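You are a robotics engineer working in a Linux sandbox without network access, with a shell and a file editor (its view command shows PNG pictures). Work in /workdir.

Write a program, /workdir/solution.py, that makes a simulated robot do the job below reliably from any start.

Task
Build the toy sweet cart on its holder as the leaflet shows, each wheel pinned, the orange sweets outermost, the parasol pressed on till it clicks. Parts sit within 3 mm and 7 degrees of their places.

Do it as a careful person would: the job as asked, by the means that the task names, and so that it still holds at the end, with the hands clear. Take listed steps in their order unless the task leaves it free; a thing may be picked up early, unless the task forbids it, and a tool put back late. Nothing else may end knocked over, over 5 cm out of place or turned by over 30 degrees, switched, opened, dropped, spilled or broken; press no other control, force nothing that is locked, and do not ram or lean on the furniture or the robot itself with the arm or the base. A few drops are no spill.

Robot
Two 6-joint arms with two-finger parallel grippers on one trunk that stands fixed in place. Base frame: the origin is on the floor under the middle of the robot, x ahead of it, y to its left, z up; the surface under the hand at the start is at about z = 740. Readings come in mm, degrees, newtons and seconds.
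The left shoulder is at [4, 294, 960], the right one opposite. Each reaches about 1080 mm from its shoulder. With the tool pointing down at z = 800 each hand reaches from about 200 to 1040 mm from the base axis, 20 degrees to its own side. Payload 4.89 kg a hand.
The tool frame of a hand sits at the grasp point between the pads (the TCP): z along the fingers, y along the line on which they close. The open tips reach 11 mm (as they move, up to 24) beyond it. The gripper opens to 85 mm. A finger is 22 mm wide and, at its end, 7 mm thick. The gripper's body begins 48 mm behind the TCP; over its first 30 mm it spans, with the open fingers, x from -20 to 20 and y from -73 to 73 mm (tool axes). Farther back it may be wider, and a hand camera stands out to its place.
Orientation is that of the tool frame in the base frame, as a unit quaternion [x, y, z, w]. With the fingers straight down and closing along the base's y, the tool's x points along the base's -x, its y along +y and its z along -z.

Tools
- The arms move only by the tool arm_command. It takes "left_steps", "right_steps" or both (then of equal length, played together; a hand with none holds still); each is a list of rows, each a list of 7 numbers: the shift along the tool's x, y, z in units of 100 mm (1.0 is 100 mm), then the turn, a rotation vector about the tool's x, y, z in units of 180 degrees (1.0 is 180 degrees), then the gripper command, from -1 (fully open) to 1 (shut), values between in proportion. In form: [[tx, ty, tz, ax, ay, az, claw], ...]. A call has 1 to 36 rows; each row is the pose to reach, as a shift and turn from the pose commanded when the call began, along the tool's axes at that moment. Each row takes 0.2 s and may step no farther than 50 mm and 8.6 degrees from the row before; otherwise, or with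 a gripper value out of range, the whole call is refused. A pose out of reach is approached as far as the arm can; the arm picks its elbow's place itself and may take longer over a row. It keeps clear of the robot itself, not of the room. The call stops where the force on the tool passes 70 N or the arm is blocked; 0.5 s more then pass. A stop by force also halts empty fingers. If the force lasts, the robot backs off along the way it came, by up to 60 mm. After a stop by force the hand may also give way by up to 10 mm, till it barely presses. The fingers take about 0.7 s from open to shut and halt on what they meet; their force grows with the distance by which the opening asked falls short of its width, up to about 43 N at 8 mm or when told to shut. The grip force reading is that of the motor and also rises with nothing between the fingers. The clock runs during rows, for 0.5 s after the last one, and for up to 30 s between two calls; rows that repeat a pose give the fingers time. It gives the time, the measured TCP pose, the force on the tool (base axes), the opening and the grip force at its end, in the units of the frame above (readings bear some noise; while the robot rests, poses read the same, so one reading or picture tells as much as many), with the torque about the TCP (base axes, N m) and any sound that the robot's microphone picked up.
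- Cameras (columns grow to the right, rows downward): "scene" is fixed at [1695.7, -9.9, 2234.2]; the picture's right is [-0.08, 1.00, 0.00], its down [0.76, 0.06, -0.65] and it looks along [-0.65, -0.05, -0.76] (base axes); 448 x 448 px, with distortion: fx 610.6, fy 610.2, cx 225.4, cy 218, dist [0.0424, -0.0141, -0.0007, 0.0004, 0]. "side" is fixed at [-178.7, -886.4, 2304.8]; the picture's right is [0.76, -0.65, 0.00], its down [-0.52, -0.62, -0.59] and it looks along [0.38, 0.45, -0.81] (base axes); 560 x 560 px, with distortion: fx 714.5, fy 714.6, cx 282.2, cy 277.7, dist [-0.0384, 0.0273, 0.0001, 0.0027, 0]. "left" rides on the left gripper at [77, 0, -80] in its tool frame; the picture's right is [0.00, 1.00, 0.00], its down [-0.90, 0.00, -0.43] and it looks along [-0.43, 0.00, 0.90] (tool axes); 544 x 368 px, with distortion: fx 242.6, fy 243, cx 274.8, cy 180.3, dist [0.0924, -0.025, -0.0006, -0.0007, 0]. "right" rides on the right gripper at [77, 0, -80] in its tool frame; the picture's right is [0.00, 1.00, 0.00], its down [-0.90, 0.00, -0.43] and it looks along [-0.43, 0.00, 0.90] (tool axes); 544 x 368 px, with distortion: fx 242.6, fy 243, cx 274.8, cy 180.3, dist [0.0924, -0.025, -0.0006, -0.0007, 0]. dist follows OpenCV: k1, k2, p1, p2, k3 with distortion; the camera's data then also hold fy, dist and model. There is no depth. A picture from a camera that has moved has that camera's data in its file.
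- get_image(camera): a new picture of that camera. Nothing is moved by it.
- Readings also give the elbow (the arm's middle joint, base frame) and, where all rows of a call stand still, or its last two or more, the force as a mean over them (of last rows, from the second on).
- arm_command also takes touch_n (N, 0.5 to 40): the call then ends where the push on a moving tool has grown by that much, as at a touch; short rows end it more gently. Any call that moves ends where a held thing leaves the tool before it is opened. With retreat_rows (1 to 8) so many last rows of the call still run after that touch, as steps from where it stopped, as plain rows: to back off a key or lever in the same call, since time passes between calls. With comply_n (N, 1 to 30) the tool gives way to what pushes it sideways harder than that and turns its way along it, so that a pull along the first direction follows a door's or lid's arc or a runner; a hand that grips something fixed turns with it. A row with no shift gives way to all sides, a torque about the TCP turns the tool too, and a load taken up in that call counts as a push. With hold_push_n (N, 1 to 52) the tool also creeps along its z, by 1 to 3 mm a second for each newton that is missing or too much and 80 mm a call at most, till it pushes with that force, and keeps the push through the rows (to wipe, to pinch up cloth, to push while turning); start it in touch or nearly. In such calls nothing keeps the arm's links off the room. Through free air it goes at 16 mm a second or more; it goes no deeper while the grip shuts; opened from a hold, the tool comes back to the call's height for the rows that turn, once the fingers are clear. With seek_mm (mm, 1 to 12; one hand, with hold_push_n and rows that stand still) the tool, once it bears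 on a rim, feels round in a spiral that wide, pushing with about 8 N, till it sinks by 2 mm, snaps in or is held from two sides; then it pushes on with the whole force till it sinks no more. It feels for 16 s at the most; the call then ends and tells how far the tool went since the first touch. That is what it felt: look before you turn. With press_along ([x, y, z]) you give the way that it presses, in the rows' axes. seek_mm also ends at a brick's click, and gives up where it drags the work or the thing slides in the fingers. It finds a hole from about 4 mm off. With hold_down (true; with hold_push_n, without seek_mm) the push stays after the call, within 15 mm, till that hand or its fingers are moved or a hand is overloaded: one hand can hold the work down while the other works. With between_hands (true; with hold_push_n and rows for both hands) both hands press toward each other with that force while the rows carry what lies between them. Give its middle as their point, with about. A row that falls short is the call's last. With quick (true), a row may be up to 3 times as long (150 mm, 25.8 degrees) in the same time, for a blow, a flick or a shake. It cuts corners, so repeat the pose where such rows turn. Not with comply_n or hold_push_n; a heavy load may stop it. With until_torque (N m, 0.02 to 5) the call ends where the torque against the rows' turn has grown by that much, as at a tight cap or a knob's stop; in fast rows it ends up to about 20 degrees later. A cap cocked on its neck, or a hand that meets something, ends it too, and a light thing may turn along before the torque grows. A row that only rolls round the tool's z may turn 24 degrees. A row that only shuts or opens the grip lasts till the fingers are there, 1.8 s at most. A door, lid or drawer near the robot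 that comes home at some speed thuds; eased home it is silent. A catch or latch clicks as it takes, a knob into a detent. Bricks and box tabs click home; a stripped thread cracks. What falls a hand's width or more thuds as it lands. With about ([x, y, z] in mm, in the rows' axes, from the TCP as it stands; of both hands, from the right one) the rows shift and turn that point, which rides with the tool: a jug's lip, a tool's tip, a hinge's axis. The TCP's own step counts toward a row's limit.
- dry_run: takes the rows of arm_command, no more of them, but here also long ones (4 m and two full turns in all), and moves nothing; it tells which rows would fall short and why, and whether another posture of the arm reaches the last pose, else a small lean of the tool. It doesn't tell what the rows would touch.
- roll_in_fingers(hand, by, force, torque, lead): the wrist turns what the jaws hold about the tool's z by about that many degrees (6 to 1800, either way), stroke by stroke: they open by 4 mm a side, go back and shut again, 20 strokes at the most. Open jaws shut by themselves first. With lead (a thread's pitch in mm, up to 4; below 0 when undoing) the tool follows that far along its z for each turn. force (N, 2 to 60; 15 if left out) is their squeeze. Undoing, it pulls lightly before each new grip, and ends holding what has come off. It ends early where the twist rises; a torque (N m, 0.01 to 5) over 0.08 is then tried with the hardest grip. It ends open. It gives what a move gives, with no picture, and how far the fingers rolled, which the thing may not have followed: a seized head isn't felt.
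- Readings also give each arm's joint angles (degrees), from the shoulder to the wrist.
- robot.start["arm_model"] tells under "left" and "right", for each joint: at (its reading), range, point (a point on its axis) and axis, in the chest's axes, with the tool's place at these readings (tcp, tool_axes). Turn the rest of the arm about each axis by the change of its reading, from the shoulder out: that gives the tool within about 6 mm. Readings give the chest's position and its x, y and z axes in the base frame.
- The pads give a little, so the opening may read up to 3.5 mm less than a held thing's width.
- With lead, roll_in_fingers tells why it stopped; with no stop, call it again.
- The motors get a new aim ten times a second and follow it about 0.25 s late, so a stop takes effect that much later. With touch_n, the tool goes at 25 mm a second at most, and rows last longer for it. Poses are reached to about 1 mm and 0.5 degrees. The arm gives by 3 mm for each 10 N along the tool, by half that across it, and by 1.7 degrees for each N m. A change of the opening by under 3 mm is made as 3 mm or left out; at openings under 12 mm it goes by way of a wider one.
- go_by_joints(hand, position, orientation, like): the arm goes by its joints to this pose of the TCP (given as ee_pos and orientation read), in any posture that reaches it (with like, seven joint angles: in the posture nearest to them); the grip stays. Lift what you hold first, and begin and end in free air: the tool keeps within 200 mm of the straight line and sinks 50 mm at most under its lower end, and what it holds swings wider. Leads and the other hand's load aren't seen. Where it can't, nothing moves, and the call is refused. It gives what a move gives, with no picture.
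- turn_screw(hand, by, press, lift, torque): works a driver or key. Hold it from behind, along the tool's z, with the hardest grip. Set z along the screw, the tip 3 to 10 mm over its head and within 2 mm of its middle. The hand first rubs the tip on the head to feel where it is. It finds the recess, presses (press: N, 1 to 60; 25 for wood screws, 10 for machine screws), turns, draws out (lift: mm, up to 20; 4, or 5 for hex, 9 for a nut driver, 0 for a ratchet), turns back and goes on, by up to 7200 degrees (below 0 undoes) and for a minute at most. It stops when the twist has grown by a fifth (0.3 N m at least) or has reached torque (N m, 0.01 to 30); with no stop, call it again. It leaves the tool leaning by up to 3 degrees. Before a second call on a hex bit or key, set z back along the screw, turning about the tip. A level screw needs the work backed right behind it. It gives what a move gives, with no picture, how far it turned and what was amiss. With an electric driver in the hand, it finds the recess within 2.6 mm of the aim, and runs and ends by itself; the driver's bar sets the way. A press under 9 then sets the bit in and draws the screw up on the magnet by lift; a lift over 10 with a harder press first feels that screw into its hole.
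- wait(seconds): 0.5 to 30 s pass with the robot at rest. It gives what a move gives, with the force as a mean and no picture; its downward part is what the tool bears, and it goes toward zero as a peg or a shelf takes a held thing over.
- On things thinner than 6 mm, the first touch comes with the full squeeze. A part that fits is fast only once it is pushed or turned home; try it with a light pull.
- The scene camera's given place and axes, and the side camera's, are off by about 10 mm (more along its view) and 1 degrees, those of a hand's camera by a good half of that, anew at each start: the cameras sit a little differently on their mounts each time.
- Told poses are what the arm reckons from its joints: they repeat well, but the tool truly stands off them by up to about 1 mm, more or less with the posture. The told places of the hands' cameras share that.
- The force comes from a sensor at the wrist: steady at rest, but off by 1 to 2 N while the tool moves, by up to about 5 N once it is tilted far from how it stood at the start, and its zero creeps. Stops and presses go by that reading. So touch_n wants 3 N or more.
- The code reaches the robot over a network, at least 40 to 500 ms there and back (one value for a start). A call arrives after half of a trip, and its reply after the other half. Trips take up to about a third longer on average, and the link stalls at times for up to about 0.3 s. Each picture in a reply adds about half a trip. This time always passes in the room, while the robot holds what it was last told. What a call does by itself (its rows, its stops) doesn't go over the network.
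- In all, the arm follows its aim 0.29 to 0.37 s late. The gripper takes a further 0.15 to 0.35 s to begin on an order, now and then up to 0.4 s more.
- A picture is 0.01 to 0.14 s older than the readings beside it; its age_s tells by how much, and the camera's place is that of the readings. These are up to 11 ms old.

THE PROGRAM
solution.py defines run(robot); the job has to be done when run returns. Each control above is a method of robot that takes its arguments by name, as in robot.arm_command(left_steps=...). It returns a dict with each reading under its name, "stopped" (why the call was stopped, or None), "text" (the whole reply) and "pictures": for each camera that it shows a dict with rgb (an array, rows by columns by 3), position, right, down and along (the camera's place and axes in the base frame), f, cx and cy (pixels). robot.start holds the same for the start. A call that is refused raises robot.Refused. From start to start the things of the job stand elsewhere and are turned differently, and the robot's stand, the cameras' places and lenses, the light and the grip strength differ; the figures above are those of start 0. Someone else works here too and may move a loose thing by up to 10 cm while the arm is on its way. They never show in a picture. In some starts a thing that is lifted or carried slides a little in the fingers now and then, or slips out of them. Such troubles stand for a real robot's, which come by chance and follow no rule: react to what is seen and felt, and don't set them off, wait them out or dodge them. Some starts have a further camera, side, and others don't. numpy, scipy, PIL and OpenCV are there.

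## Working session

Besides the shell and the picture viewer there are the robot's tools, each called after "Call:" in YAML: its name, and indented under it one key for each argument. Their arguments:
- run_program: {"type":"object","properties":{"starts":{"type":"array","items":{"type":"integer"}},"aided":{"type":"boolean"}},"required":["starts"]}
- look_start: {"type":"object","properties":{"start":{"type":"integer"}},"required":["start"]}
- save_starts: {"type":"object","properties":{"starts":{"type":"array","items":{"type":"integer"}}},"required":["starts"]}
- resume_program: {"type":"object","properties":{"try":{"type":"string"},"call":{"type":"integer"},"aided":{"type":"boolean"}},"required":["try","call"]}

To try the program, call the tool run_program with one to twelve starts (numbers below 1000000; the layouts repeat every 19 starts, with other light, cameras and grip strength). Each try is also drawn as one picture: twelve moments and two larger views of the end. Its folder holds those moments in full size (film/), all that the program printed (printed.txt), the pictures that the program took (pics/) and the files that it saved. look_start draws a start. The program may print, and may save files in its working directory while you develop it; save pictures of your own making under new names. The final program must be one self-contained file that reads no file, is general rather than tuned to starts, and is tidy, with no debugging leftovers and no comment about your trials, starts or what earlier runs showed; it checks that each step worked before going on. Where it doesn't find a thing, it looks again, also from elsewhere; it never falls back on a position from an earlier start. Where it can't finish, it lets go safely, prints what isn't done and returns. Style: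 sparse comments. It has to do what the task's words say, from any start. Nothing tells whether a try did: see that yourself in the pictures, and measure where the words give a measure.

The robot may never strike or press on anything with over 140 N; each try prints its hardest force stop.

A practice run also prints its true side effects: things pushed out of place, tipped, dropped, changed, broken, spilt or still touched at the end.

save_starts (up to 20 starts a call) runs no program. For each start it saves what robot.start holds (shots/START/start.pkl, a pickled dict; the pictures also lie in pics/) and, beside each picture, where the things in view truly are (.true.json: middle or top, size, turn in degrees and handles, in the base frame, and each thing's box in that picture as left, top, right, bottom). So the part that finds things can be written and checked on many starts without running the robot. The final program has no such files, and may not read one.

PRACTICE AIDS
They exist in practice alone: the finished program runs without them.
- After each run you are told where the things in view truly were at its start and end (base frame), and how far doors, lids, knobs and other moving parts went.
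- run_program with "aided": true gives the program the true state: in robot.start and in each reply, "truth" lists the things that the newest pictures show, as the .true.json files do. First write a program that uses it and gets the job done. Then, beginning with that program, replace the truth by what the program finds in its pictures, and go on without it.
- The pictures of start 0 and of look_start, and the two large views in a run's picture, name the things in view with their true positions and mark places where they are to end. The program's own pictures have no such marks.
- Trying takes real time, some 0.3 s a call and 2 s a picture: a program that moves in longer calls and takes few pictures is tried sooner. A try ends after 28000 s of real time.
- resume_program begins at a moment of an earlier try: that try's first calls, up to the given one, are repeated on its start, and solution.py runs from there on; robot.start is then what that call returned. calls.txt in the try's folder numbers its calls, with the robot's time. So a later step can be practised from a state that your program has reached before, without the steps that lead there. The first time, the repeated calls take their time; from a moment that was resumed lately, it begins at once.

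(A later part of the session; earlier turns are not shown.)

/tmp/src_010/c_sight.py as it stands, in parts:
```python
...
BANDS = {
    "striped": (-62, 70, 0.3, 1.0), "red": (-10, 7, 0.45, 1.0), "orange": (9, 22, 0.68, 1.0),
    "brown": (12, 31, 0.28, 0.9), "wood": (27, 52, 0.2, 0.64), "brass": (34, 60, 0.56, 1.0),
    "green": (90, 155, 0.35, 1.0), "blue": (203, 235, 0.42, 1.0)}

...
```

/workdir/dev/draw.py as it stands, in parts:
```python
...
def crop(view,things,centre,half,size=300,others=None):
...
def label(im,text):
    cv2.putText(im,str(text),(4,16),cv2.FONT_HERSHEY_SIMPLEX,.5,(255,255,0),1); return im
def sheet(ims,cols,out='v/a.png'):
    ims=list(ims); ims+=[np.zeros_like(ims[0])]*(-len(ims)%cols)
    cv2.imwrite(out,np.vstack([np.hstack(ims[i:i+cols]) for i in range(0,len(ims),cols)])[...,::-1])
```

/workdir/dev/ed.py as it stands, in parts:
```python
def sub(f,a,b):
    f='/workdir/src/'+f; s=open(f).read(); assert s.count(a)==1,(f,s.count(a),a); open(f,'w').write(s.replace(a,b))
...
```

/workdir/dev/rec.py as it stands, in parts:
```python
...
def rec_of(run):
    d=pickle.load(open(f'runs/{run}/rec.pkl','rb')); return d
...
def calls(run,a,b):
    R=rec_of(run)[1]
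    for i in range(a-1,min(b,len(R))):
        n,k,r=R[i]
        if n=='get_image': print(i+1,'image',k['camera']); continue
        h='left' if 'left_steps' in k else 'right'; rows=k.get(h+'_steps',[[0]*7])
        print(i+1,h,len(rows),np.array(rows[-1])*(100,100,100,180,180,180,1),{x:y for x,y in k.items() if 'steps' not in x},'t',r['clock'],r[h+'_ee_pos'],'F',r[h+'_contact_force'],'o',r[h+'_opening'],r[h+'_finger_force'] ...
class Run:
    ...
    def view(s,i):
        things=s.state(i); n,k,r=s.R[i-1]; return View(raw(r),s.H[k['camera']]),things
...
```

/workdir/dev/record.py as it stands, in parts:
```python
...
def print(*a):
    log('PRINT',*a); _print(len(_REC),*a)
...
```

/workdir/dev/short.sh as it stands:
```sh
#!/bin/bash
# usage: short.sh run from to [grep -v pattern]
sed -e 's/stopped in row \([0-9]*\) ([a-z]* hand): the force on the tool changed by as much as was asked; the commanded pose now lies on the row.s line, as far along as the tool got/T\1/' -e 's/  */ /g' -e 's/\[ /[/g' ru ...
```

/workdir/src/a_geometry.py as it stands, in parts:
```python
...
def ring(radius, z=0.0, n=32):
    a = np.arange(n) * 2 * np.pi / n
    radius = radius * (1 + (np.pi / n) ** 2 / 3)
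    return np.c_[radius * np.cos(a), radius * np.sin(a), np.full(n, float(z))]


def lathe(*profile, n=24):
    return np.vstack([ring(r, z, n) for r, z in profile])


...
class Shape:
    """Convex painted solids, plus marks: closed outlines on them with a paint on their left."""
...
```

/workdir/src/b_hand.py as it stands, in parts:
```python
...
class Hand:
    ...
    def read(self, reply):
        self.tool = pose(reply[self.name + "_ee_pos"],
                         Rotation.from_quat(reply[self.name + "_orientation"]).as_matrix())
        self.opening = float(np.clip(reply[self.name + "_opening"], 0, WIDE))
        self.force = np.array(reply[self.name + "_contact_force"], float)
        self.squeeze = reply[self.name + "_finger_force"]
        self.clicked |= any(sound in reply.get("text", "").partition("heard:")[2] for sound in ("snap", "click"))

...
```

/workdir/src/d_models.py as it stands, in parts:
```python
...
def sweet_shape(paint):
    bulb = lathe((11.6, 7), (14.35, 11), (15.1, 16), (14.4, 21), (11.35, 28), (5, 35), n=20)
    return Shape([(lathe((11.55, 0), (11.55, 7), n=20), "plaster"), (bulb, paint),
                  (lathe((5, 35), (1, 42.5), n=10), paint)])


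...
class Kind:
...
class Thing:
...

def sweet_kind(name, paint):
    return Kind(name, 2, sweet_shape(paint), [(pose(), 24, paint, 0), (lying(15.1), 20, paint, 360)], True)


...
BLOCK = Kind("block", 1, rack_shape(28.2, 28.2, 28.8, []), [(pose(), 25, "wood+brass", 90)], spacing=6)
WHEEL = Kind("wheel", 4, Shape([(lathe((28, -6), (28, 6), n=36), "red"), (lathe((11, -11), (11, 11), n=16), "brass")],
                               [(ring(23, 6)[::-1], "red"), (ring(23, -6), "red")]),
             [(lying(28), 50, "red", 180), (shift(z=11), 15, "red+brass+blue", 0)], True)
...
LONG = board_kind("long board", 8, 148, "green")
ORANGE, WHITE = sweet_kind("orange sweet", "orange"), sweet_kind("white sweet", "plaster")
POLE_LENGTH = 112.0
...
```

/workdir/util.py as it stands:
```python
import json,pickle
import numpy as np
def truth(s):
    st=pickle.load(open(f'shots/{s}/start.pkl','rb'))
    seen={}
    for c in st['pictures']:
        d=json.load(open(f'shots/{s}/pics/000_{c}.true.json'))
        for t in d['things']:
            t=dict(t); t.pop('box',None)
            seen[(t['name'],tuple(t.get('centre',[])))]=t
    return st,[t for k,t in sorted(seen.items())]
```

View /workdir/v/a.png

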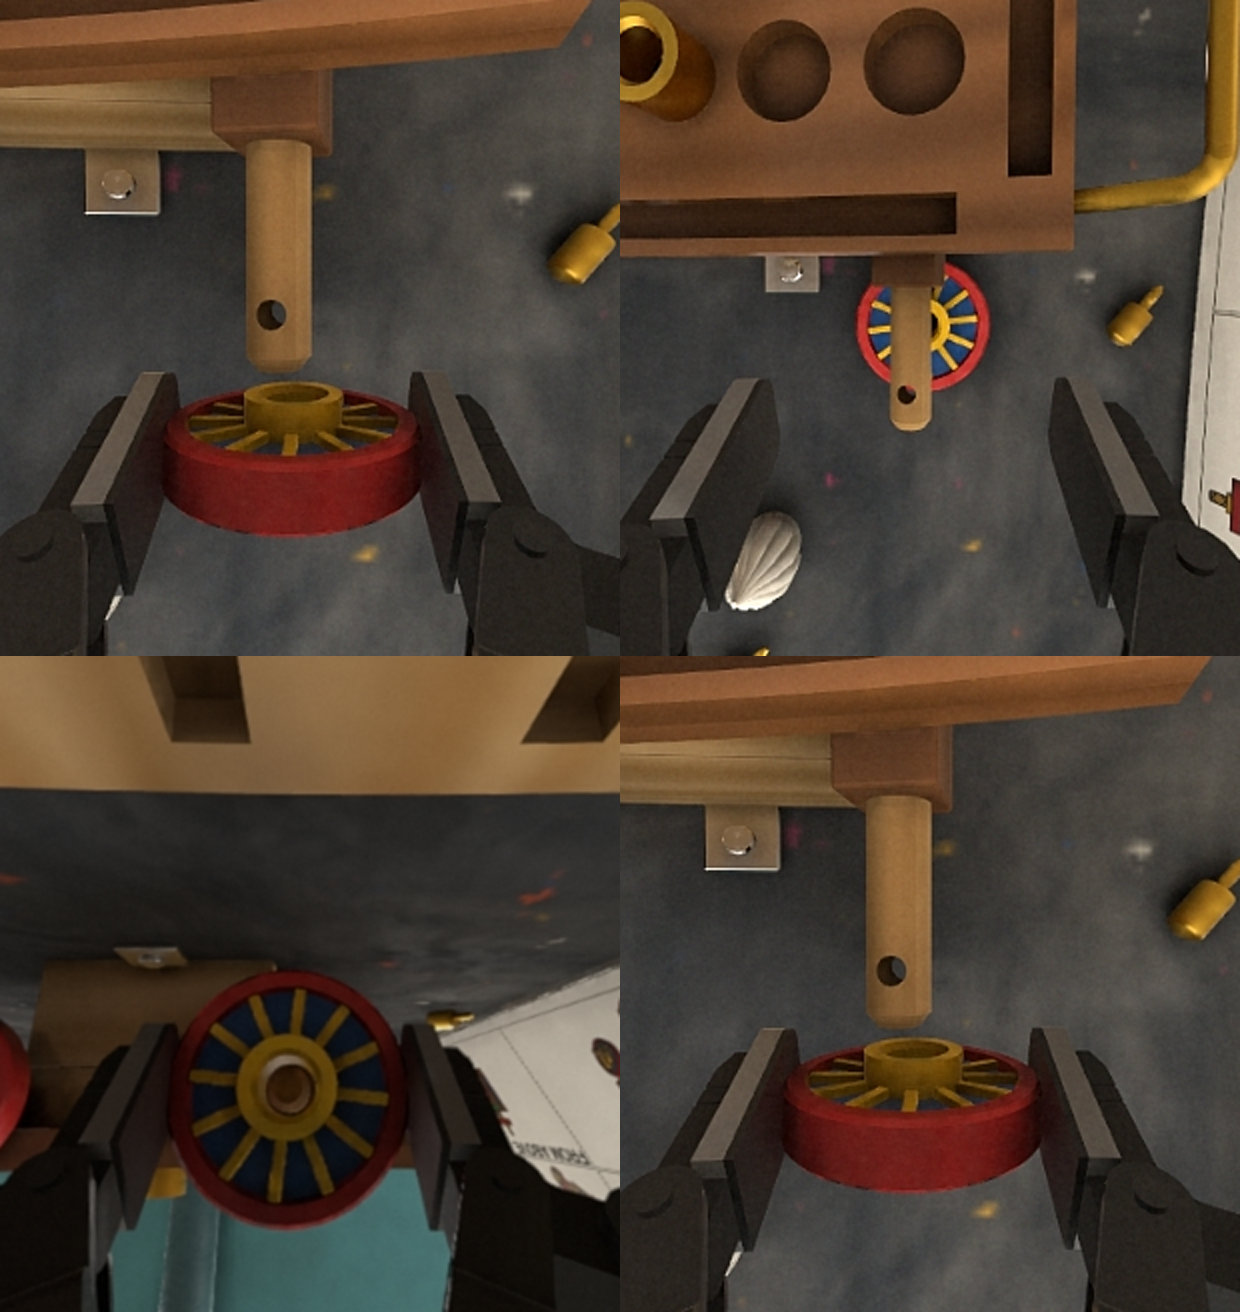

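```bash
cd /workdir; export OMP_NUM_THREADS=1 OPENBLAS_NUM_THREADS=1; dev/short.sh 012_start25 330 385 chassis;  echo; dev/short.sh 012_start37 85 125 chassis; echo;  dev/short.sh 012_start37 205 330 "chassis|load|seated"; echo; dev/short.sh 012_start28 145 180 chassis
```

```text
330 poke [0. 0. 0.] -0.84 [0. 0. -0.1] [-0.7 0.13 0.48 -0.24 0.13 -0.23]
333 seated pin [0.07 0.76 0.11 0.06 -0.97 -0. ] 0.55 43
333 MOVE pin left aside [-89. -35. 6.] [-180. -60. 6.] 52 52
340 take [-0.6 -0.64 0.23 -0.01 0.01 -0.17] 0.85 70
342 grip 22.4 0.1 [0.34 0.1 -0.12 -0. -0.2 -0.05] [-0.5 -1.8 -2.2]
342 PRINT The pin: it isn't in the fingers.
351 found pin [494.33 -56.47 746.93] 1.061004573100071
351 MOVE pin right aside [-81. -36. 7.] [-180. 100. 6.] 54 54
359 take [-0.15 1.09 0.13 -0.01 -0. 2.01] 0.78 56
361 grip 12.2 17.3 [-0.13 -0.13 0.11 -0.02 -0.27 -0.1 ] [-0.6 1.1 0.9]
366 load [-0.02 1.65 -0. -0.14 -0.02 -0.51] 0.23 43 [(0.22), (0.22)]
371 down [-2.97 3.28 0.26 0.03 0.01 -25.31] 0.9 78
371 MOVE pin left seat [-184. 105. 6.] [58. 86. 61.] 45 45
378 take [-0.05 -1.3 0.03 0.03 0.01 0.63] 0.89 72
380 grip 11.9 18.4 [-0.06 -0.16 0.13 0.06 0.09 -0.12] [-0.7 -1.8 0.9]
385 load [0.02 0.42 0.01 -0.02 -0.03 -0.36] 0.65 37 [(0.32), (0.13)]

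85 load [0.71 -0.5 0.02 -0.28 0.2 0.91] 0.82 39 [(0.85), (0.43)]
90 down [-0.47 1.69 0.09 0.01 0. -19.74] 0.91 62
90 MOVE pin left aside [100. 40. 6.] [-180. 0. 6.] 58 58
97 take [-0.52 0. 0.23 0. 0.05 -0.13] 0.91 70
99 grip 26.7 0.1 [-0.32 0.29 -0.11 0.22 -0.17 -0.07] [-0.9 -1.7 2.5]
99 PRINT The pin: it isn't in the fingers.
108 found pin [721.81 10.51 746.56] 1.1379030992960553
108 MOVE pin left aside [96. 30. 6.] [-180. 0. 6.] 55 55
114 take [0.47 -0.08 0.2 -0.01 0.03 -0.17] 0.85 67
116 grip 11.9 17.7 [-0.31 -0.08 0.37 0.01 -0.11 0.09] [-0.6 -1.1 2.6]
120 load [0.41 -1.71 0. 0.11 0.14 0.66] 0.15 35 [(0.13), (0.13)]
125 down [-1.32 -5.09 0.04 -0.02 0. 32.64] 0.85 72
125 MOVE wheel left seat [-27. 156. 28.] [-58. 66. 55.] 25 25

207 MOVE pin left seat [180. 404. 6.] [58. 86. 61.] 52 38
214 take [-0.05 -1.7 -0.16 -0. -0. -0.82] 0.89 69
216 grip 11.9 17.5 [-0.06 -0.23 -0.03 0.15 0.08 0.16] [-0.7 -1.7 2.8]
217 PRINT The pin: it slipped out.
225 found pin [803.73 431.16 746.63] 1.2316524444619774
225 MOVE pin left seat [-183. -6. 6.] [-58. 85. 61.] 52 38
230 take [-0.35 0.95 -0.08 -0.02 0.01 -0.26] 0.9 63
232 grip 11.9 17.9 [-0.02 0.19 0.58 -0.19 -0.17 -0.04] [1.5 -0.3 -0.4]
238 line [0.23 1.04 0.46 0.36 -0.43 0. ]
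240 poke [0. 0. 0.] -3.78 [-0.7 -1. 2.9] [1.82 0.14 3.37 -0.03 -0.12 0.18]
243 MOVE pin right seat [-190. -53. 6.] [-58. -86. 61.] 52 38
250 take [-0.24 1.01 0.24 0. -0.01 0.86] 0.88 63
252 grip 11.9 17.9 [-0.19 -0.35 0.12 0.2 -0.13 0.29] [2.1 -0.3 -1.7]
258 line [-0.57 -0.25 0.09 -0.17 0.07 -0. ]
260 poke [-0. 0. 0.] -0.05 [-0.2 -0.3 1.3] [0.48 -0.03 -0.31 0.23 -0.06 0.04]
270 MOVE pin right seat [-3. -196. 6.] [58. -85. 61.] 45 45
275 take [-0.48 0.15 0.2 -0.01 0. 0.13] 0.82 66
277 grip 11.9 18.3 [-0.02 -0.54 -0.48 -0.15 -0.18 0.17] [-1.8 0. -0.3]
283 line [-0.65 -0.3 0.87 -0.21 -0.48 -0. ]
285 poke [0. 0. 0.] 0.2 [0.7 0. 1. ] [0.03 -0.28 -0.31 0.03 -0.01 0.14]
295 MOVE pin left seat [178. 451. 7.] [58. 86. 61.] 45 45
301 take [-0.2 0.72 -0.45 0.01 0.01 0.54] 0.89 65
303 grip 11.9 17.8 [0.22 0.05 -0.65 0.01 -0.23 0.11] [1. -0.1 -0.8]
304 PRINT The pin: it slipped out.
311 found pin [800.11 494.81 746.3 ] 1.1339281257029414
311 MOVE pin left aside [175. 514. 6.] [180. 400. 6.] 0 0
317 take [0.2 -0.27 -0.32 0.04 -0.01 -0.46] 0.91 65
319 grip 11.6 18.1 [-0.51 0.14 -0.49 0.1 0.14 0.15] [0.5 1.2 0.1]
328 down [0.36 -0.57 -0.28 0.03 0. -0.12] 0.91 64
328 MOVE pin left seat [180. 401. 6.] [58. 86. 61.] 52 38

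146 seated wheel [-0.5 -0.15 0.01 0.11 0.67 0. ] 0.8 92
146 MOVE pin left seat [141. 143. 6.] [-58. 86. 61.] 45 45
153 take [-0.2 0.03 0.04 0.01 0.01 0.71] 0.88 65
155 grip 11.9 22.2 [0.53 0.06 -0.19 0.14 0.09 -0.15] [-0.4 2.2 0.9]
160 load [-0.56 -0.26 0.01 0.04 -0.08 -0.01] 0.12 37 [(0.16), (0.23)]
161 PRINT The pin: the hand was stopped.
165 load [-1.62 -0.33 -0. 0.06 -0.44 -0.07] 0.29 39 [(0.35), (0.37)]
170 down [-0.39 -3.18 -0.04 0. 0.01 0.25] 0.89 63
178 found pin [543.11 56.66 746.49] 1.169248348466154
178 MOVE pin right seat [-182. -23. 7.] [-58. -85. 61.] 52 38
```

```bash
cd /workdir; export OMP_NUM_THREADS=1 OPENBLAS_NUM_THREADS=1; ls runs | tr '\n' ' '; grep -l "left the tool" -r runs --include=*.txt | head -20; cat > /tmp/a.py <<'E'
exec(open('/workdir/dev/rec.py').read())
import glob,os
for d in sorted(glob.glob('runs/0*')):
    run=d[5:]
    if not os.path.exists(d+'/rec.pkl'): continue
    try: R=rec_of(run)[1]
    except Exception as e: print(run,e); continue
    for i,(n,k,r) in enumerate(R):
        if 'left the tool' in (r.get('stopped') or ''):
            print(run); calls(run,i,i+1); print(r['stopped'])
E
python3 /tmp/a.py | cut -c1-200
```

```text
002_start4 003_start0 004_start0 005_start0 005_start1 005_start2 005_start3 006_start10 006_start11 006_start4 006_start5 006_start6 006_start7 006_start8 006_start9 007_start12 007_start13 007_start14 007_start15 007_start16 007_start17 007_start18 008_start12 008_start17 008_start2 008_start9 009_start3 010_start21 010_start22 010_start23 010_start24 010_start26 010_start30 010_start32 010_start36 011_start14 012_start19 012_start20 012_start25 012_start27 012_start28 012_start29 012_start31 012_start33 012_start34 012_start35 012_start37 012_start45 008_start2
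370 left 2 [-0.45  0.04  0.2  -0.22  0.11 -0.1   0.41] {'touch_n': 5} t 643.8 [822.7, 305.6, 779.9] F [0.1, 0.3, 0.5] o 24.8 0.0  []
371 left 2 [0. 0. 0. 0. 0. 0. 1.] {} t 645.0 [822.7, 305.5, 779.8] F [0.7, 0.4, 0.3] o 0.0 35.5 stopped in row 1 (left hand): the held thing left the tool;  ['heard: crash']
stopped in row 1 (left hand): the held thing left the tool; the commanded pose is now the measured one
010_start23
219 right 8 [-0.06 -0.08 62.45  0.24  0.02 -0.07 -0.1 ] {'touch_n': 7} t 468.3 [574.9, -165.9, 764.3] F [-1.2, -1.8, 0.5] o 46.8 0.1  []
220 right 2 [ 0.    0.    0.   -0.    0.   -0.    0.38] {} t 469.7 [574.9, -166.0, 764.3] F [-1.2, -1.4, 0.6] o 24.1 0.1 stopped in row 2 (right hand): the held thing left the tool; []
stopped in row 2 (right hand): the held thing left the tool; the commanded pose is now the measured one
010_start26
121 left 2 [0.   0.   0.   0.   0.   0.   0.38] {} t 280.4 [702.5, 69.7, 769.8] F [1.1, 0.9, 3.2] o 29.2 16.7  []
122 left 13 [  64.84  -13.52 -113.97    0.      0.     -0.      0.38] {} t 281.8 [715.0, 90.9, 787.8] F [0.2, -0.1, 0.0] o 22.6 0.0 stopped in row 5 (left hand): the held thing left the tool;  []
stopped in row 5 (left hand): the held thing left the tool; the commanded pose is now the measured one
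010_start26
519 left 2 [-0.    0.    0.    0.    0.    0.    0.87] {} t 1030.1 [757.9, 40.2, 781.0] F [1.2, -1.1, 0.6] o 9.0 21.9  []
520 left 14 [ 52.6  -26.6  -98.02   0.    -0.    -0.     0.87] {} t 1032.7 [788.4, 58.2, 837.7] F [1.0, -1.5, 0.4] o 5.1 0.2 stopped in row 11 (left hand): the held thing left the tool; []
stopped in row 11 (left hand): the held thing left the tool; the commanded pose is now the measured one
012_start25
341 left 8 [-0.27  0.69 61.55 -0.18 -0.08  0.13 -0.11] {'touch_n': 7} t 711.2 [473.6, -53.0, 765.3] F [-0.3, -2.2, -2.0] o 46.9 0.1  []
342 left 2 [ 0.   -0.    0.   -0.   -0.    0.    0.38] {} t 712.8 [473.5, -52.8, 764.5] F [-0.5, -1.8, -2.2] o 22.4 0.1 stopped in row 2 (left hand): the held thing left the tool;  []
stopped in row 2 (left hand): the held thing left the tool; the commanded pose is now the measured one
012_start25
584 left 2 [ 0.    0.    0.    0.    0.   -0.    0.87] {} t 1140.0 [387.7, 235.3, 781.9] F [0.4, 0.9, -0.5] o 8.8 18.8  []
585 left 9 [  37.06    0.06 -101.87   -0.      0.     -0.      0.87] {} t 1141.9 [388.1, 235.5, 863.6] F [0.6, 0.7, -1.0] o 5.2 0.0 stopped in row 7 (left hand): the held thing left the tool;  []
stopped in row 7 (left hand): the held thing left the tool; the commanded pose is now the measured one
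012_start37
216 left 2 [-0.   0.  -0.   0.   0.  -0.   0.8] {} t 455.8 [812.6, 403.1, 764.9] F [-0.7, -1.7, 2.8] o 11.9 17.5  []
217 left 10 [ 98.39   0.31 -77.04  -0.    -0.     0.     0.8 ] {} t 457.9 [812.5, 403.1, 858.4] F [-0.5, -1.9, 2.1] o 7.3 0.0 stopped in row 8 (left hand): the held thing left the tool;  []
stopped in row 8 (left hand): the held thing left the tool; the commanded pose is now the measured one
012_start37
303 left 2 [ 0.   0.   0.   0.  -0.   0.   0.8] {} t 617.0 [805.2, 412.9, 765.8] F [1.0, -0.1, -0.8] o 11.9 17.8  []
304 left 10 [ 87.35   0.09 -86.78   0.    -0.     0.     0.8 ] {} t 619.6 [805.2, 413.0, 889.3] F [0.9, 0.0, -1.2] o 8.1 0.0 stopped in row 10 (left hand): the held thing left the tool; ['heard: thud'
stopped in row 10 (left hand): the held thing left the tool; the commanded pose is now the measured one
```

```bash
cd /workdir; export OMP_NUM_THREADS=1 OPENBLAS_NUM_THREADS=1; cat dev/ed.py dev/env.py dev/record.py dev/build.py; grep -h -B1 -A3 "press" runs/012_start{19,20,29,34}/log.txt | cut -c1-150 | head -40
```

```text
def sub(f,a,b):
    f='/workdir/src/'+f; s=open(f).read(); assert s.count(a)==1,(f,s.count(a),a); open(f,'w').write(s.replace(a,b))
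def span(f,a,z,b):
    """replace from the start of a up to (not including) z"""
    f='/workdir/src/'+f; s=open(f).read(); assert s.count(a)==1,(f,s.count(a),a); i=s.index(a); j=s.index(z,i+len(a)) if z else len(s); open(f,'w').write(s[:i]+b+s[j:])
import glob,pickle,json,time,os,sys
os.chdir('/workdir'); sys.path.insert(0,'/workdir')
for _f in sorted(glob.glob('/workdir/src/*.py')): exec(compile(open(_f).read(),_f,'exec'),globals())
np.set_printoptions(suppress=True,precision=2,linewidth=200)
class Fake:
    def __init__(s,start): s.start=start
def start_of(n): return pickle.load(open(f'shots/{n%19}/start.pkl','rb'))
exec(open('/workdir/dev/draw.py').read())
def survey_of(n):
    d=pickle.load(open(f'data/survey{n}.pkl','rb')); r=Fake(d['start']); H={k:Hand(r,k) for k in('left','right')}
    V=[]
    for e in d['log']:
        h=H[e['hand']]; h.opening=e['opening']; v=View(e['pic'],h); v.tag=e['tag']; V.append(v)
    return H,V
def loaded(n):
    H,V=survey_of(n); c=pickle.load(open('data/cal.pkl','rb'))[n]
    for h,m in zip(H.values(),c): h.mount=m; h.calibrated=True
    for v in V: v.mask_fingers()
    C=c[2] if c[2][0,0]>0 else c[2]@turn(Z,180)
    return H,V,Thing(CHASSIS,C)
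from util import truth as _truth
TN={'cart wheel':WHEEL,'brass linchpin':PIN,'long cart board':LONG,'short cart board':SHORT,'orange plaster sweet':ORANGE,'white plaster sweet':WHITE}
def true_parts(n):
    import re
    return [(TN[t['name']],np.array(t['centre']),t['yaw']) for t in _truth(n%19)[1] if t['name'] in TN and 'centre' in t]
KINDS={k.name:k for k in (CHASSIS,)+FIXTURES+PARTS}
def world_of(s): return [Thing(KINDS[k],p) for k,p in pickle.load(open(f'data/world{s}.pkl','rb'))]
def true_place(k,cen,yaw):
    if k is PIN: return pose(cen)@turn(Z,yaw)@turn(X,90)@shift(z=-2)
    if k is WHEEL: return pose(cen)@turn(Z,yaw)@(turn(Y,-90) if cen[2]>760 else pose())
    if k in(ORANGE,WHITE): return shift(cen[0],cen[1],TABLE)
    return shift(cen[0],cen[1],cen[2]-16)@turn(Z,yaw)
exec(open('/workdir/dev/dims.py').read())
def log(*a): pass
import pickle as _pk, traceback as _tb, time as _time
np.set_printoptions(suppress=True, precision=2, linewidth=200)
_LOG=[]; _REC=[]; _SNAP={}; _JOB=[]
def log(*a):
    _LOG.append('%d '%len(_REC)+' '.join(str(x) for x in a).replace('np.float64','').replace('array',''))
def _pack(r):
    r=dict(r)
    r['pictures']={k:dict(p,rgb=cv2.imencode('.png',p['rgb'])[1]) for k,p in r.get('pictures',{}).items()}
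    return r
def _state():
    j=_JOB[0]; seats=sum(j.steps,[])
    return dict(things=[(t.kind.name,t.place.copy(),None if t.seat is None else seats.index(t.seat)) for t in j.things],
      hands={h.name:dict(mount=h.mount,balance=h.balance,opening=h.opening,calibrated=h.calibrated,claw=h.claw,
        held=j.things.index(h.held) if h.held in j.things else None,gripped=h.gripped,load=None if h.load is None else h.load.place) for h in j.hands})
class _Proxy:
    def __init__(s,r): s._r=r; s.start=r.start; s.Refused=r.Refused
    def __getattr__(s,name):
        def call(**k):
            r=getattr(s._r,name)(**k); _REC.append((name,k,_pack(r)))
            if _JOB: _SNAP[len(_REC)]=_state()
            return r
        return call
_init=Job.__init__
def _new(s,*a): _init(s,*a); _JOB.append(s)
Job.__init__=_new
_run=run
_print=print
def print(*a):
    log('PRINT',*a); _print(len(_REC),*a)
def run(robot):
    t=_time.time()
    try: _run(_Proxy(robot))
    except Exception: print(_tb.format_exc()[-700:])
    finally:
        _pk.dump((_pack(robot.start),_REC),open('rec.pkl','wb')); _pk.dump(_SNAP,open('snap.pkl','wb')); open('log.txt','w').write('\n'.join(_LOG)+'\n')
        _print('real',round(_time.time()-t),'cpu',round(_time.process_time()))
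import glob,sys,re
def source(extra=(),final=False):
    s=''.join(open(f).read() for f in sorted(glob.glob('/workdir/src/*.py')))
    if final: return ''.join(l for l in s.splitlines(True) if '#dbg' not in l)
    for e in extra: s+='\n\n'+open(e).read()
    return s
if __name__=='__main__':
    a=sys.argv[1:]
    open('/workdir/solution.py','w').write(source(final=True) if a==['final'] else source(['/workdir/dev/record.py']+a))
540 push 12 2.1 [0.5 0.4 1.6] [-0.51  0.46 -2.11 -0.24 -0.32 -0.04]
541 press True [ 0.2 -0.3  2.3] [-0.71  0.8   3.99  0.02 -0.27 -0.04]
544 chassis [ 0.61  0.25 -0.25  0.02 -0.    0.15] 0.48 242
544 seated parasol [ 0.24  0.18  1.71  0.13 -0.59 -0.  ] 0.64 112
552 chassis [ 0.9   0.28 -0.41  0.01 -0.01  0.15] 0.51 243
--
525 push 12 2.35 [0.5 0.1 2.1] [ 1.29  0.6  -2.34 -0.24  0.22 -0.16]
526 press True [0.3 1.1 1.2] [ 0.57 -0.04  2.85 -0.38  0.4  -0.16]
529 chassis [ 0.    0.07 -0.66 -0.    0.01 -0.21] 0.65 280
529 seated parasol [ 0.13 -0.    1.5   0.06 -0.4  -0.  ] 0.65 106
537 chassis [-0.05  0.32 -0.78 -0.02  0.   -0.31] 0.59 303
--
521 push 12 2.67 [-0.1  0.3  2. ] [ 1.22 -0.92 -2.43  0.08  0.17  0.1 ]
522 press True [ 0.   0.6 18.5] [-1.49 -1.12  5.02  0.3   0.6   0.16]
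525 chassis [-0.57 -0.38 -0.24 -0.04  0.06  0.12] 0.53 215
525 seated parasol [ 0.03 -0.1   1.72 -0.28 -0.84  0.01] 0.61 101
533 chassis [-0.68 -0.31  0.07 -0.01  0.04  0.16] 0.49 247
--
506 push 12 2.71 [ 0.5 -0.6  1.8] [-0.73  0.71 -2.7  -0.24  0.18  0.  ]
507 press False [ 0.7 -0.2 16. ] [-0.03  0.65  6.39 -0.55  0.09 -0.05]
508 press True [ 0.9 -0.5 23.9] [ 0.18  0.76 10.59 -0.09 -0.04  0.  ]
511 chassis [ 0.43 -0.1  -0.27 -0.03  0.03  0.03] 0.6 280
511 seated parasol [-0.03 -0.27  1.57  0.11 -0.46  0.  ] 0.67 114
519 chassis [ 0.43 -0.17 -0.39 -0.05  0.05  0.02] 0.64 269
```

```bash
cd /workdir; export OMP_NUM_THREADS=1 OPENBLAS_NUM_THREADS=1; cp -r src /tmp/src_012; cat > /tmp/e.py <<'E'
exec(open('dev/ed.py').read())
sub('d_models.py','''Shape([(lathe((28, -6), (28, 6), n=36), "red"), (lathe((11, -11), (11, 11), n=16), "brass")],
                               [(ring(23, 6)[::-1], "red"), (ring(23, -6), "red")]),''','''Shape([(lathe((27, -6), (28, -5), (28, 5), (27, 6), n=36), "red"),
                                (lathe((11, -11), (11, 11), n=16), "brass")],
                               [(ring(23, 6)[::-1], "red"), (ring(23, -6), "red")]),''')
E
python3 /tmp/e.py; python3 dev/t_load.py wheel | awk '{print $1,$2,$5, $0}' | cut -c1-140 | head -30
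```

```text
19 147 16 19 147 r ray 16 free [ 0.6  0.   0.9 -0.   0.5 -0.2] 0.68 0.68 dz free -1.1 tight -0.2 true -0.1 poke -0.6
19 167 12 19 167 l ray 12 free [-0.1  0.  -1.3  0.1  0.5 -0.1] 0.7 0.63 dz free 1.3 tight 0.0 true 2.8 poke 1.02
19 186 16 19 186 l ray 16 free [ 0.1  0.1  0.3 -0.   6.7  0.1] 0.86 0.36 dz free -0.7 tight -0.4 true -0.3 poke -0.35
19 207 16 19 207 r ray 16 free [-0.6 -0.2  1.6 -0.3  0.7 -0.4] 0.71 0.7 dz free -1.4 tight 0.1 true 0.1 poke 35.22
20 121 16 20 121 r ray 16 free [-0.4  0.3  0.8  0.1  0.2  0. ] 0.75 0.75 dz free -0.7 tight 0.1 true -0.0 poke -0.97
20 140 16 20 140 r ray 16 free [-0.6  0.2  1.1  0.1 -0.   0.1] 0.79 0.76 dz free -0.8 tight 0.1 true 0.1 poke -1.08
20 160 15 20 160 l ray 15 free [ 0.9  0.1  1.2  0.2  0.8 -0.1] 0.74 0.69 dz free -1.5 tight -0.3 true -0.1 poke -0.73
20 179 14 20 179 l ray 14 free [-0.4  0.1  1.2  0.1  0.9  0.1] 0.78 0.75 dz free -1.1 tight 0.0 true -0.3 poke -2.46
25 123 15 25 123 l ray 15 free [-0.2  0.1 -0.3 -0.1  2.   0.2] 0.7 0.68 dz free 0.3 tight 0.0 true 0.8 poke -1.09
25 142 13 25 142 l ray 13 free [-0.6  0.1  0.6 -0.   0.3 -0.2] 0.81 0.79 dz free -0.5 tight 0.1 true -1.0 poke -1.63
25 162 14 25 162 r ray 14 free [-0.3  0.   2.3 -0.1  0.4  0.1] 0.66 0.63 dz free -2.2 tight 0.0 true -1.2 poke 35.76
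25 183 17 25 183 r ray 17 free [ 0.3 -0.3 -5.5  0.2  3.   0.4] 0.27 0.25 dz free 5.0 tight 0.3 true -9.8 poke 39.63
25 258 84 25 258 l ray 84 free [ 0.2  0.1 -1.6 -0.  -0.8 -0. ] 0.71 0.67 dz free -0.0 tight -0.3 true -0.1 poke 35.81
28 82 12 28 82 l ray 12 free [ 0.5 -0.1  1.8 -0.2  0.5 -0.1] 0.78 0.78 dz free -1.9 tight -0.2 true -0.6 poke -1.22
28 102 19 28 102 r ray 19 free [-0.3 -0.   0.3  0.3  1.  -0.4] 0.84 0.84 dz free -0.2 tight -0.0 true 0.2 poke -0.84
28 122 13 28 122 l ray 13 free [ 0.4 -0.1  1.  -0.   0.6  0.1] 0.78 0.8 dz free -1.1 tight -0.1 true 0.2 poke -1.75
28 141 13 28 141 l ray 13 free [ 0.4 -0.   0.7 -0.2  0.5 -0.2] 0.83 0.82 dz free -0.8 tight -0.1 true 0.5 poke -1.24
29 127 16 29 127 r ray 16 free [ 0.7 -0.1  1.8 -0.2  0.4 -0.9] 0.64 0.65 dz free -1.9 tight -0.2 true 0.1 poke -0.75
29 146 15 29 146 r ray 15 free [ 0.1 -0.2  1.3 -0.1 -0.2 -0.3] 0.7 0.73 dz free -1.3 tight -0.1 true 0.2 poke -0.26
29 166 22 29 166 r ray 22 free [ 0.4 -0.1  0.9 -0.1  1.6 -0.1] 0.79 0.77 dz free -1.0 tight -0.1 true -0.2 poke -1.53
29 186 14 29 186 l ray 14 free [ 0.1 -0.   1.2 -0.2  1.2 -0. ] 0.78 0.75 dz free -1.2 tight -0.1 true 0.3 poke -2.33
31 108 15 31 108 r ray 15 free [ 0.7 -0.1  1.3 -0.   0.5 -0.4] 0.75 0.73 dz free -1.5 tight -0.2 true 0.7 poke -1.13
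31 131 13 31 131 r ray 13 free [-0.7 -0.1  0.3  0.1 -1.7  0.1] 0.72 0.73 dz free -0.0 tight 0.2 true 2.8 poke -0.85
31 150 14 31 150 r ray 14 free [ 0.5 -0.   1.5  0.1  1.1 -0. ] 0.76 0.72 dz free -1.6 tight -0.2 true -0.2 poke 1.07
31 170 15 31 170 l ray 15 free [-1.6 -0.1  2.   0.2  3.  -0.2] 0.69 0.57 dz free -1.7 tight 0.3 true -0.8 poke -1.46
33 184 16 33 184 r ray 16 free [-0.1  0.3  0.8 -0.   1.1  0.4] 0.78 0.78 dz free -0.8 tight -0.1 true -0.2 poke 33.71
33 218 15 33 218 l ray 15 free [-0.5  0.1  1.3 -0.   1.2  0.4] 0.8 0.81 dz free -1.2 tight 0.0 true -0.3 poke 35.48
33 251 15 33 251 l ray 15 free [-0.1  0.1  1.1 -0.1  0.8  0.2] 0.79 0.79 dz free -1.0 tight -0.0 true -0.2 poke -0.75
33 271 3 33 271 r ray 3 free [ 0.8  0.4 -1.  -0.  -0.2  0.1] 0.9 0.91 dz free 1.1 tight 0.2 true 0.4 poke -2.3
33 292 2 33 292 r ray 2 free [-0.3  0.2 -1.5  0.1  0.8 -0.2] 0.74 0.74 dz free 1.5 tight 0.2 true 1.0 poke -1.68
```

```bash
cd /workdir; export OMP_NUM_THREADS=1 OPENBLAS_NUM_THREADS=1; cat dev/draw.py; sed -i 's/lathe((27, -6), (28, -5), (28, 5), (27, 6), n=36)/lathe((26.8, -6), (28, -4.8), (28, 4.8), (26.8, 6), n=36)/' src/d_models.py; python3 dev/t_load.py "orange sweet" | cut -c1-140;  python3 dev/t_load.py "white sweet" | cut -c1-140
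```

```text
def picture_of(view,sc=1):
    im=np.clip(view.rgb*62,0,255).astype(np.uint8); im[~view.free]//=2
    return cv2.resize(im,None,fx=sc,fy=sc,interpolation=cv2.INTER_CUBIC)
def draw(view,things,sc=1,im=None,col=(0,255,255),others=None):
    if im is None: im=picture_of(view,sc)
    for t in things:
        oth=[o for o in (things if others is None else others) if o is not t]
        e=view.edges(t.shape,t.place,1,view.hiders(t.shape,t.place,oth),spacing=3/sc)
        if e is None: continue
        uv=((view.pixels(apply(inv(view.pose),e[0]))+.5)*sc).astype(int)
        im[uv[:,1],uv[:,0]]=col
    return im
def crop(view,things,centre,half,size=300,others=None):
    q=apply(inv(view.pose),centre); c=view.pixels(q[None])[0]; w=half/q[2]*view.f; sc=size/2/w
    A=np.array([[sc,0,size/2-c[0]*sc],[0,sc,size/2-c[1]*sc]]); im=cv2.warpAffine(picture_of(view),A,(size,size),flags=cv2.INTER_CUBIC)
    for t in things:
        oth=[o for o in (things if others is None else others) if o is not t]
        e=view.edges(t.shape,t.place,1,view.hiders(t.shape,t.place,oth),spacing=5/sc)
        if e is None: continue
        for p in view.pixels(apply(inv(view.pose),e[0]))@A[:,:2].T+A[:,2]:
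            if (p>0).all() and (p<size-1).all(): im[int(p[1]+.5),int(p[0]+.5)]=(0,255,255)
    return im
def label(im,text):
    cv2.putText(im,str(text),(4,16),cv2.FONT_HERSHEY_SIMPLEX,.5,(255,255,0),1); return im
def sheet(ims,cols,out='v/a.png'):
    ims=list(ims); ims+=[np.zeros_like(ims[0])]*(-len(ims)%cols)
    cv2.imwrite(out,np.vstack([np.hstack(ims[i:i+cols]) for i in range(0,len(ims),cols)])[...,::-1])
19 395 r ray 21 free [ 1.9  0.5  2.5 -0.1  0.   0.1] 0.38 0.3 dz free -3.0 tight -0.4 true 0.3 poke 6.82
19 418 r ray 20 free [-0.2 -0.1 -0.4  0.1  1.5  0.1] 0.24 0.21 dz free 0.4 tight 0.1 true 1.2 poke -0.12
20 379 r ray 21 free [ 0.3  0.6  4.6 -0.  -1.4  0.3] 0.42 0.37 dz free -4.3 tight -0.2 true 0.6 poke -0.9
20 401 l ray 19 free [-0.2  0.5 -2.7  0.   0.4  0. ] 0.3 0.29 dz free 2.6 tight 0.1 true 6.6 poke -4.52
25 445 r ray 20 free [ 1.5  0.2 -0.7  0.   1.  -0.1] 0.27 0.2 dz free 0.1 tight -0.2 true -0.2 poke 0.13
25 465 l ray 18 free [ 0.3 -0.1  1.4 -0.  -1.4  0.1] 0.33 0.23 dz free -1.4 tight -0.1 true -0.1 poke -0.14
28 360 r ray 24 free [0.1 0.  1.5 0.2 1.  0. ] 0.35 0.34 dz free -1.5 tight -0.0 true 0.4 poke -0.03
28 378 r ray 23 free [-0.4 -0.1  0.5  0.5  1.7  0.1] 0.46 0.5 dz free -0.4 tight 0.1 true 0.5 poke -0.38
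29 362 l ray 19 free [ 1.1  0.6  1.7 -0.   1.3 -0. ] 0.42 0.34 dz free -2.0 tight -0.2 true 0.3 poke -0.49
29 402 l ray 16 free [ 0.2 -0.  -2.3  0.   0.8  0.1] 0.49 0.56 dz free 2.3 tight 0.1 true -0.6 poke 0.33
31 359 l ray 19 free [ 0.9 -0.1 -0.3 -0.   1.8  0. ] 0.37 0.37 dz free -0.1 tight -0.3 true 0.4 poke 5.13
31 383 l ray 19 free [-0.8 -0.1 -0.6  0.1  2.6 -0.1] 0.54 0.56 dz free 0.8 tight 0.2 true 1.7 poke -0.16
33 512 l ray 20 free [ 1.3  0.2  2.8  0.  -2.   0.1] 0.47 0.31 dz free -3.0 tight -0.2 true -0.4 poke -0.02
33 534 r ray 20 free [0.  0.2 3.7 0.  1.3 0.1] 0.48 0.46 dz free -3.6 tight -0.1 true 0.1 poke 0.12
34 371 r ray 20 free [ 0.3  0.5  4.  -0.   0.6 -0.1] 0.26 0.19 dz free -3.9 tight 0.0 true 0.8 poke 0.06
34 427 l ray 1 free [ 0.  -0.1  9.7 -0.   0.5  0.1] 0.28 0.12 dz free -9.7 tight -0.0 true -0.4 poke 0.64
35 364 r ray 17 free [ 0.1  0.   2.7 -0.   0.6 -0. ] 0.45 0.4 dz free -2.7 tight -0.1 true 0.5 poke 5.33
35 384 r ray 17 free [ 0.1  0.3  0.5 -0.1  1.5  0. ] 0.56 0.61 dz free -0.6 tight -0.1 true 0.4 poke -0.12
37 410 l ray 19 free [ 0.8 -0.6  5.6  0.1 -0.1  0. ] 0.29 0.25 dz free -5.5 tight -0.1 true -0.3 poke 5.58
37 442 r ray 19 free [ 0.4 -0.2  3.8 -0.2 -0.   0.1] 0.27 0.2 dz free -3.7 tight -0.2 true 0.6 poke 5.25
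45 358 r ray 16 free [ 0.6  0.2 -1.4 -0.   1.4  0.1] 0.39 0.44 dz free 1.1 tight -0.2 true 0.7 poke -0.34
45 376 r ray 17 free [ 0.6  0.3  1.4  0.   1.8 -0.1] 0.36 0.36 dz free -1.6 tight -0.2 true 0.8 poke -0.6
19 438 l ray 36 free [ 0.2  0.  -1.9  2.8 -2.6 -2. ] 0.68 0.54 dz free 1.4 tight 0.1 true 0.2 poke 0.55
19 456 l ray 18 free [-0.2  0.2  0.1  0.   0.2  0.1] 0.55 0.55 dz free -0.2 tight -0.1 true -0.4 poke 6.55
20 421 r ray 41 free [-0.7  0.1  0.3  0.3  0.4 -0.1] 0.77 0.77 dz free 0.2 tight 0.5 true -0.2 poke 1.04
20 440 r ray 22 free [-0.   0.1 -0.7  0.1  0.9 -0.1] 0.74 0.75 dz free 0.6 tight -0.0 true 0.8 poke -0.01
25 484 r ray 40 free [-0.1 -0.1 -0.3 -0.1  0.  -0.2] 0.83 0.84 dz free 0.3 tight 0.1 true -0.3 poke 1.01
25 502 r ray 21 free [ 0.4 -0.3  0.9 -0.2  3.  -0.2] 0.69 0.7 dz free -1.0 tight -0.2 true -1.0 poke 5.98
28 396 r ray 24 free [-0.2  0.  -0.7 -0.4  0.8  0.2] 0.79 0.81 dz free 0.7 tight 0.2 true 0.4 poke -0.06
28 414 r ray 24 free [ 0.5 -0.1 -1.2  0.2  0.6 -0.2] 0.77 0.82 dz free 0.8 tight -0.2 true 0.2 poke 0.04
29 382 r ray 41 free [-0.3 -0.2 -1.2  0.4 -2.1 -0.4] 0.72 0.68 dz free 1.1 tight 0.2 true -1.0 poke 1.33
29 441 l ray 39 free [ 0.2 -0.1 -0.3 -0.6  0.1  0.5] 0.8 0.8 dz free 0.1 tight -0.1 true -0.9 poke 0.78
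31 403 r ray 19 free [ 0.6 -0.   0.1  0.1  2.   0. ] 0.85 0.82 dz free -0.4 tight -0.2 true 1.0 poke -0.34
31 422 l ray 20 free [ 0.7 -0.3 -0.4 -0.   1.4  0.1] 0.81 0.81 dz free 0.1 tight -0.3 true -0.1 poke 0.2
33 552 r ray 41 free [-0.   0.1  1.  -0.2  2.2 -0. ] 0.8 0.78 dz free -0.7 tight 0.0 true 0.7 poke 0.15
33 570 r ray 21 free [-0.4  0.4 -1.2  0.4  0.7 -0.3] 0.74 0.76 dz free 1.2 tight 0.2 true 1.3 poke -0.32
34 391 l ray 38 free [ 0.1 -0.2 -3.3  2.2 -3.9 -1.8] 0.73 0.62 dz free 2.5 tight 0.1 true 1.6 poke 0.38
34 409 l ray 39 free [ 0.2 -0.1  0.8 -0.   0.8  0.1] 0.69 0.68 dz free -0.8 tight -0.1 true -0.2 poke 0.43
35 404 r ray 37 free [-0.6 -0.  -0.3  0.   0.2  0.3] 0.83 0.81 dz free 0.6 tight 0.3 true -0.7 poke 1.01
35 423 l ray 41 free [ 0.1  0.2  0.8 -0.3  1.7 -0. ] 0.8 0.82 dz free -0.7 tight -0.1 true 0.5 poke 6.17
37 464 r ray 39 free [ 0.5 -0.3 -0.2 -0.3  0.5  0. ] 0.79 0.8 dz free -0.1 tight -0.3 true -1.3 poke 7.28
37 488 r ray 20 free [-0.5 -0.4  0.1  0.1  1.7 -0.3] 0.67 0.68 dz free -0.0 tight 0.1 true 0.2 poke 0.71
45 395 r ray 36 free [-0.6  0.1  0.5  0.2  0.2 -0.3] 0.78 0.77 dz free -0.0 tight 0.4 true -0.1 poke 0.51
45 414 l ray 21 free [-0.  -0.1 -0.7  0.3  1.2 -0. ] 0.73 0.71 dz free 0.6 tight -0.0 true 0.2 poke 5.04
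```

```bash
cd /workdir; export OMP_NUM_THREADS=1 OPENBLAS_NUM_THREADS=1; cat > /tmp/a.py <<'E'
exec(open('/workdir/dev/rec.py').read())
ims=[]
for run,i in (('19',395),('25',445),('37',410),('34',427),('29',402),('25',502)):
    r=Run('012_start'+run); v,th=r.view(i); h=v.hand; t=Thing(h.held.kind,v.tool@h.gripped)
    ims.append(label(crop(v,[t],t.centre,32,400),run+':'+str(i)))
sheet(ims,3)
E
python3 /tmp/a.py
```

```text
(no output)
```

View /workdir/v/a.png

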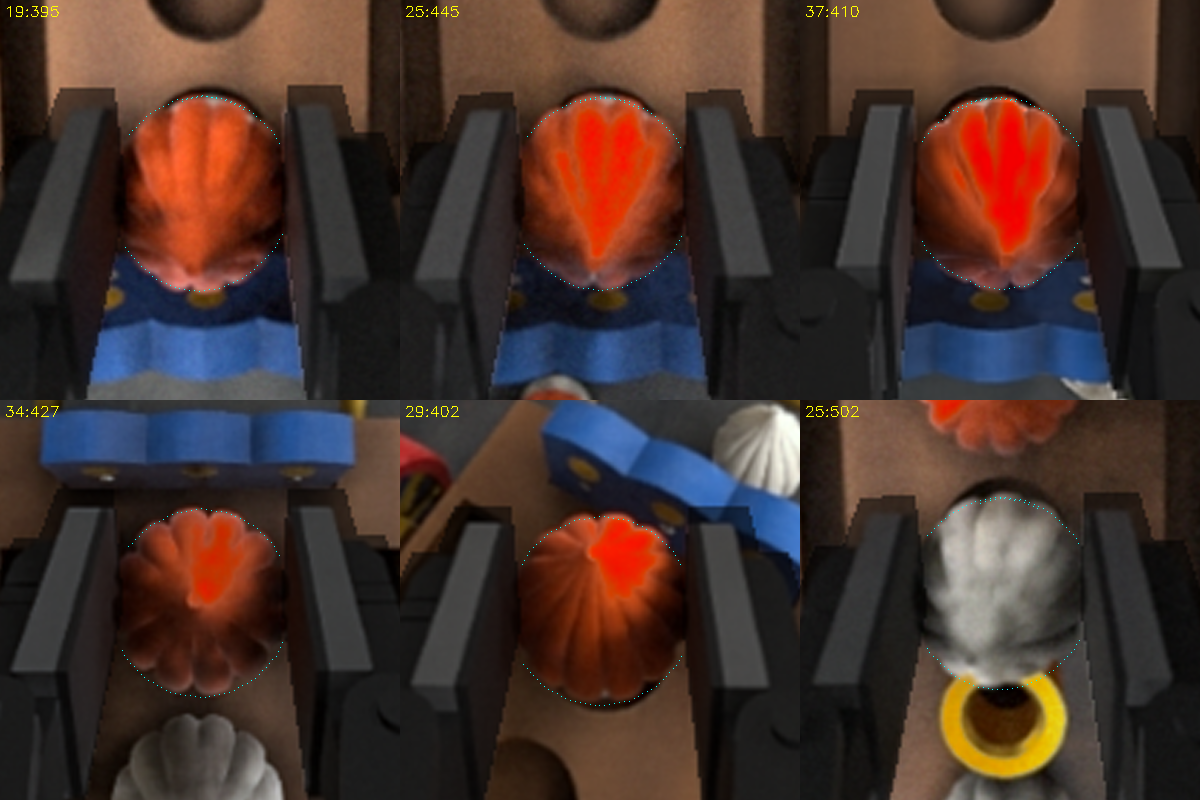

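```bash
cd /workdir; export OMP_NUM_THREADS=1 OPENBLAS_NUM_THREADS=1; cat > /tmp/e.py <<'E'
exec(open('dev/ed.py').read())
sub('c_sight.py','''"orange": (9, 22, 0.68, 1.0),
''','''"orange": (9, 22, 0.68, 1.0),
    "coral": (0, 14, 0.35, 1.0),
''')
sub('d_models.py','''def sweet_kind(name, paint):
    return Kind(name, 2, sweet_shape(paint),''','''def sweet_kind(name, paint, rim):
    return Kind(name, 2, sweet_shape(rim),''')
sub('d_models.py','''sweet_kind("orange sweet", "orange"), sweet_kind("white sweet", "plaster")''','''sweet_kind("orange sweet", "orange", "orange+coral"), sweet_kind("white sweet", "plaster", "plaster")''')
E
python3 /tmp/e.py; python3 dev/t_load.py "orange sweet" | cut -c1-140
```

```text
19 395 r ray 21 free [-0.2  0.2 -0.9 -0.1  1.  -0.1] 0.57 0.6 dz free 0.8 tight 0.1 true 0.3 poke 6.82
19 418 r ray 20 free [-0.1 -0.1 -0.9  0.1  2.2 -0.1] 0.43 0.45 dz free 0.8 tight -0.0 true 1.2 poke -0.12
20 379 r ray 21 free [-0.6  0.4 -0.9 -0.   0.8  0.2] 0.58 0.61 dz free 1.0 tight 0.3 true 0.6 poke -0.9
20 401 l ray 19 free [-0.4 -0.2 -0.5 -0.2  2.4 -0.2] 0.21 0.25 dz free 0.5 tight -0.0 true 6.6 poke -4.52
25 445 r ray 20 free [ 0.1 -0.3 -0.2 -0.1  1.4  0.1] 0.42 0.43 dz free 0.1 tight -0.1 true -0.2 poke 0.13
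25 465 l ray 18 free [-0.4  0.2 -1.2  0.   0.5  0.2] 0.63 0.66 dz free 1.3 tight 0.2 true -0.1 poke -0.14
28 360 r ray 24 free [-0.2 -0.1 -0.  -0.2  1.8 -0. ] 0.47 0.56 dz free 0.0 tight 0.1 true 0.4 poke -0.03
28 378 r ray 23 free [-0.  -0.  -1.2  0.2  0.2 -0.2] 0.62 0.64 dz free 1.1 tight 0.1 true 0.5 poke -0.38
29 362 l ray 19 free [ 0.  -0.1 -0.1 -0.1  2.5 -0.1] 0.53 0.58 dz free 0.0 tight -0.0 true 0.3 poke -0.49
29 402 l ray 16 free [ 0.1  0.  -2.7  0.   1.   0. ] 0.48 0.56 dz free 2.6 tight 0.1 true -0.6 poke 0.33
31 359 l ray 19 free [ 0.6 -0.3 -1.  -0.   1.5 -0.2] 0.63 0.64 dz free 0.7 tight -0.2 true 0.4 poke 5.13
31 383 l ray 19 free [-0.8 -0.1 -0.7  0.2  2.7 -0.1] 0.62 0.63 dz free 0.8 tight 0.2 true 1.7 poke -0.16
33 512 l ray 20 free [ 0.5  0.   0.2 -0.1  1.9  0. ] 0.57 0.59 dz free -0.5 tight -0.2 true -0.4 poke -0.02
33 534 r ray 20 free [-0.3  0.4 -0.2  0.3  0.8  0. ] 0.66 0.67 dz free 0.2 tight 0.1 true 0.1 poke 0.12
34 371 r ray 20 free [ 0.7 -0.1 -1.2  0.2  0.6  0. ] 0.42 0.48 dz free 0.8 tight -0.2 true 0.8 poke 0.06
34 427 l ray 1 free [ 0.3 -0.2  0.7  0.   0.1  0. ] 0.56 0.57 dz free -0.7 tight -0.0 true -0.4 poke 0.64
35 364 r ray 17 free [-0.2  0.4  1.  -0.2  1.4 -0.1] 0.65 0.63 dz free -1.0 tight 0.0 true 0.5 poke 5.33
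35 384 r ray 17 free [ 0.1  0.3  0.7 -0.   1.4  0. ] 0.61 0.68 dz free -0.7 tight -0.1 true 0.4 poke -0.12
37 410 l ray 19 free [-0.2 -0.3  0.5 -0.   1.5  0.1] 0.51 0.56 dz free -0.5 tight 0.0 true -0.3 poke 5.58
37 442 r ray 19 free [-0.6 -0.2 -1.1 -0.2  2.1  0.1] 0.56 0.56 dz free 1.1 tight 0.2 true 0.6 poke 5.25
45 358 r ray 16 free [ 0.   0.4 -3.4 -0.   3.8 -0. ] 0.56 0.71 dz free 3.0 tight 0.1 true 0.7 poke -0.34
45 376 r ray 17 free [ 0.4 -0.  -0.5 -0.   0.3 -0.3] 0.63 0.66 dz free 0.3 tight -0.1 true 0.8 poke -0.6
```

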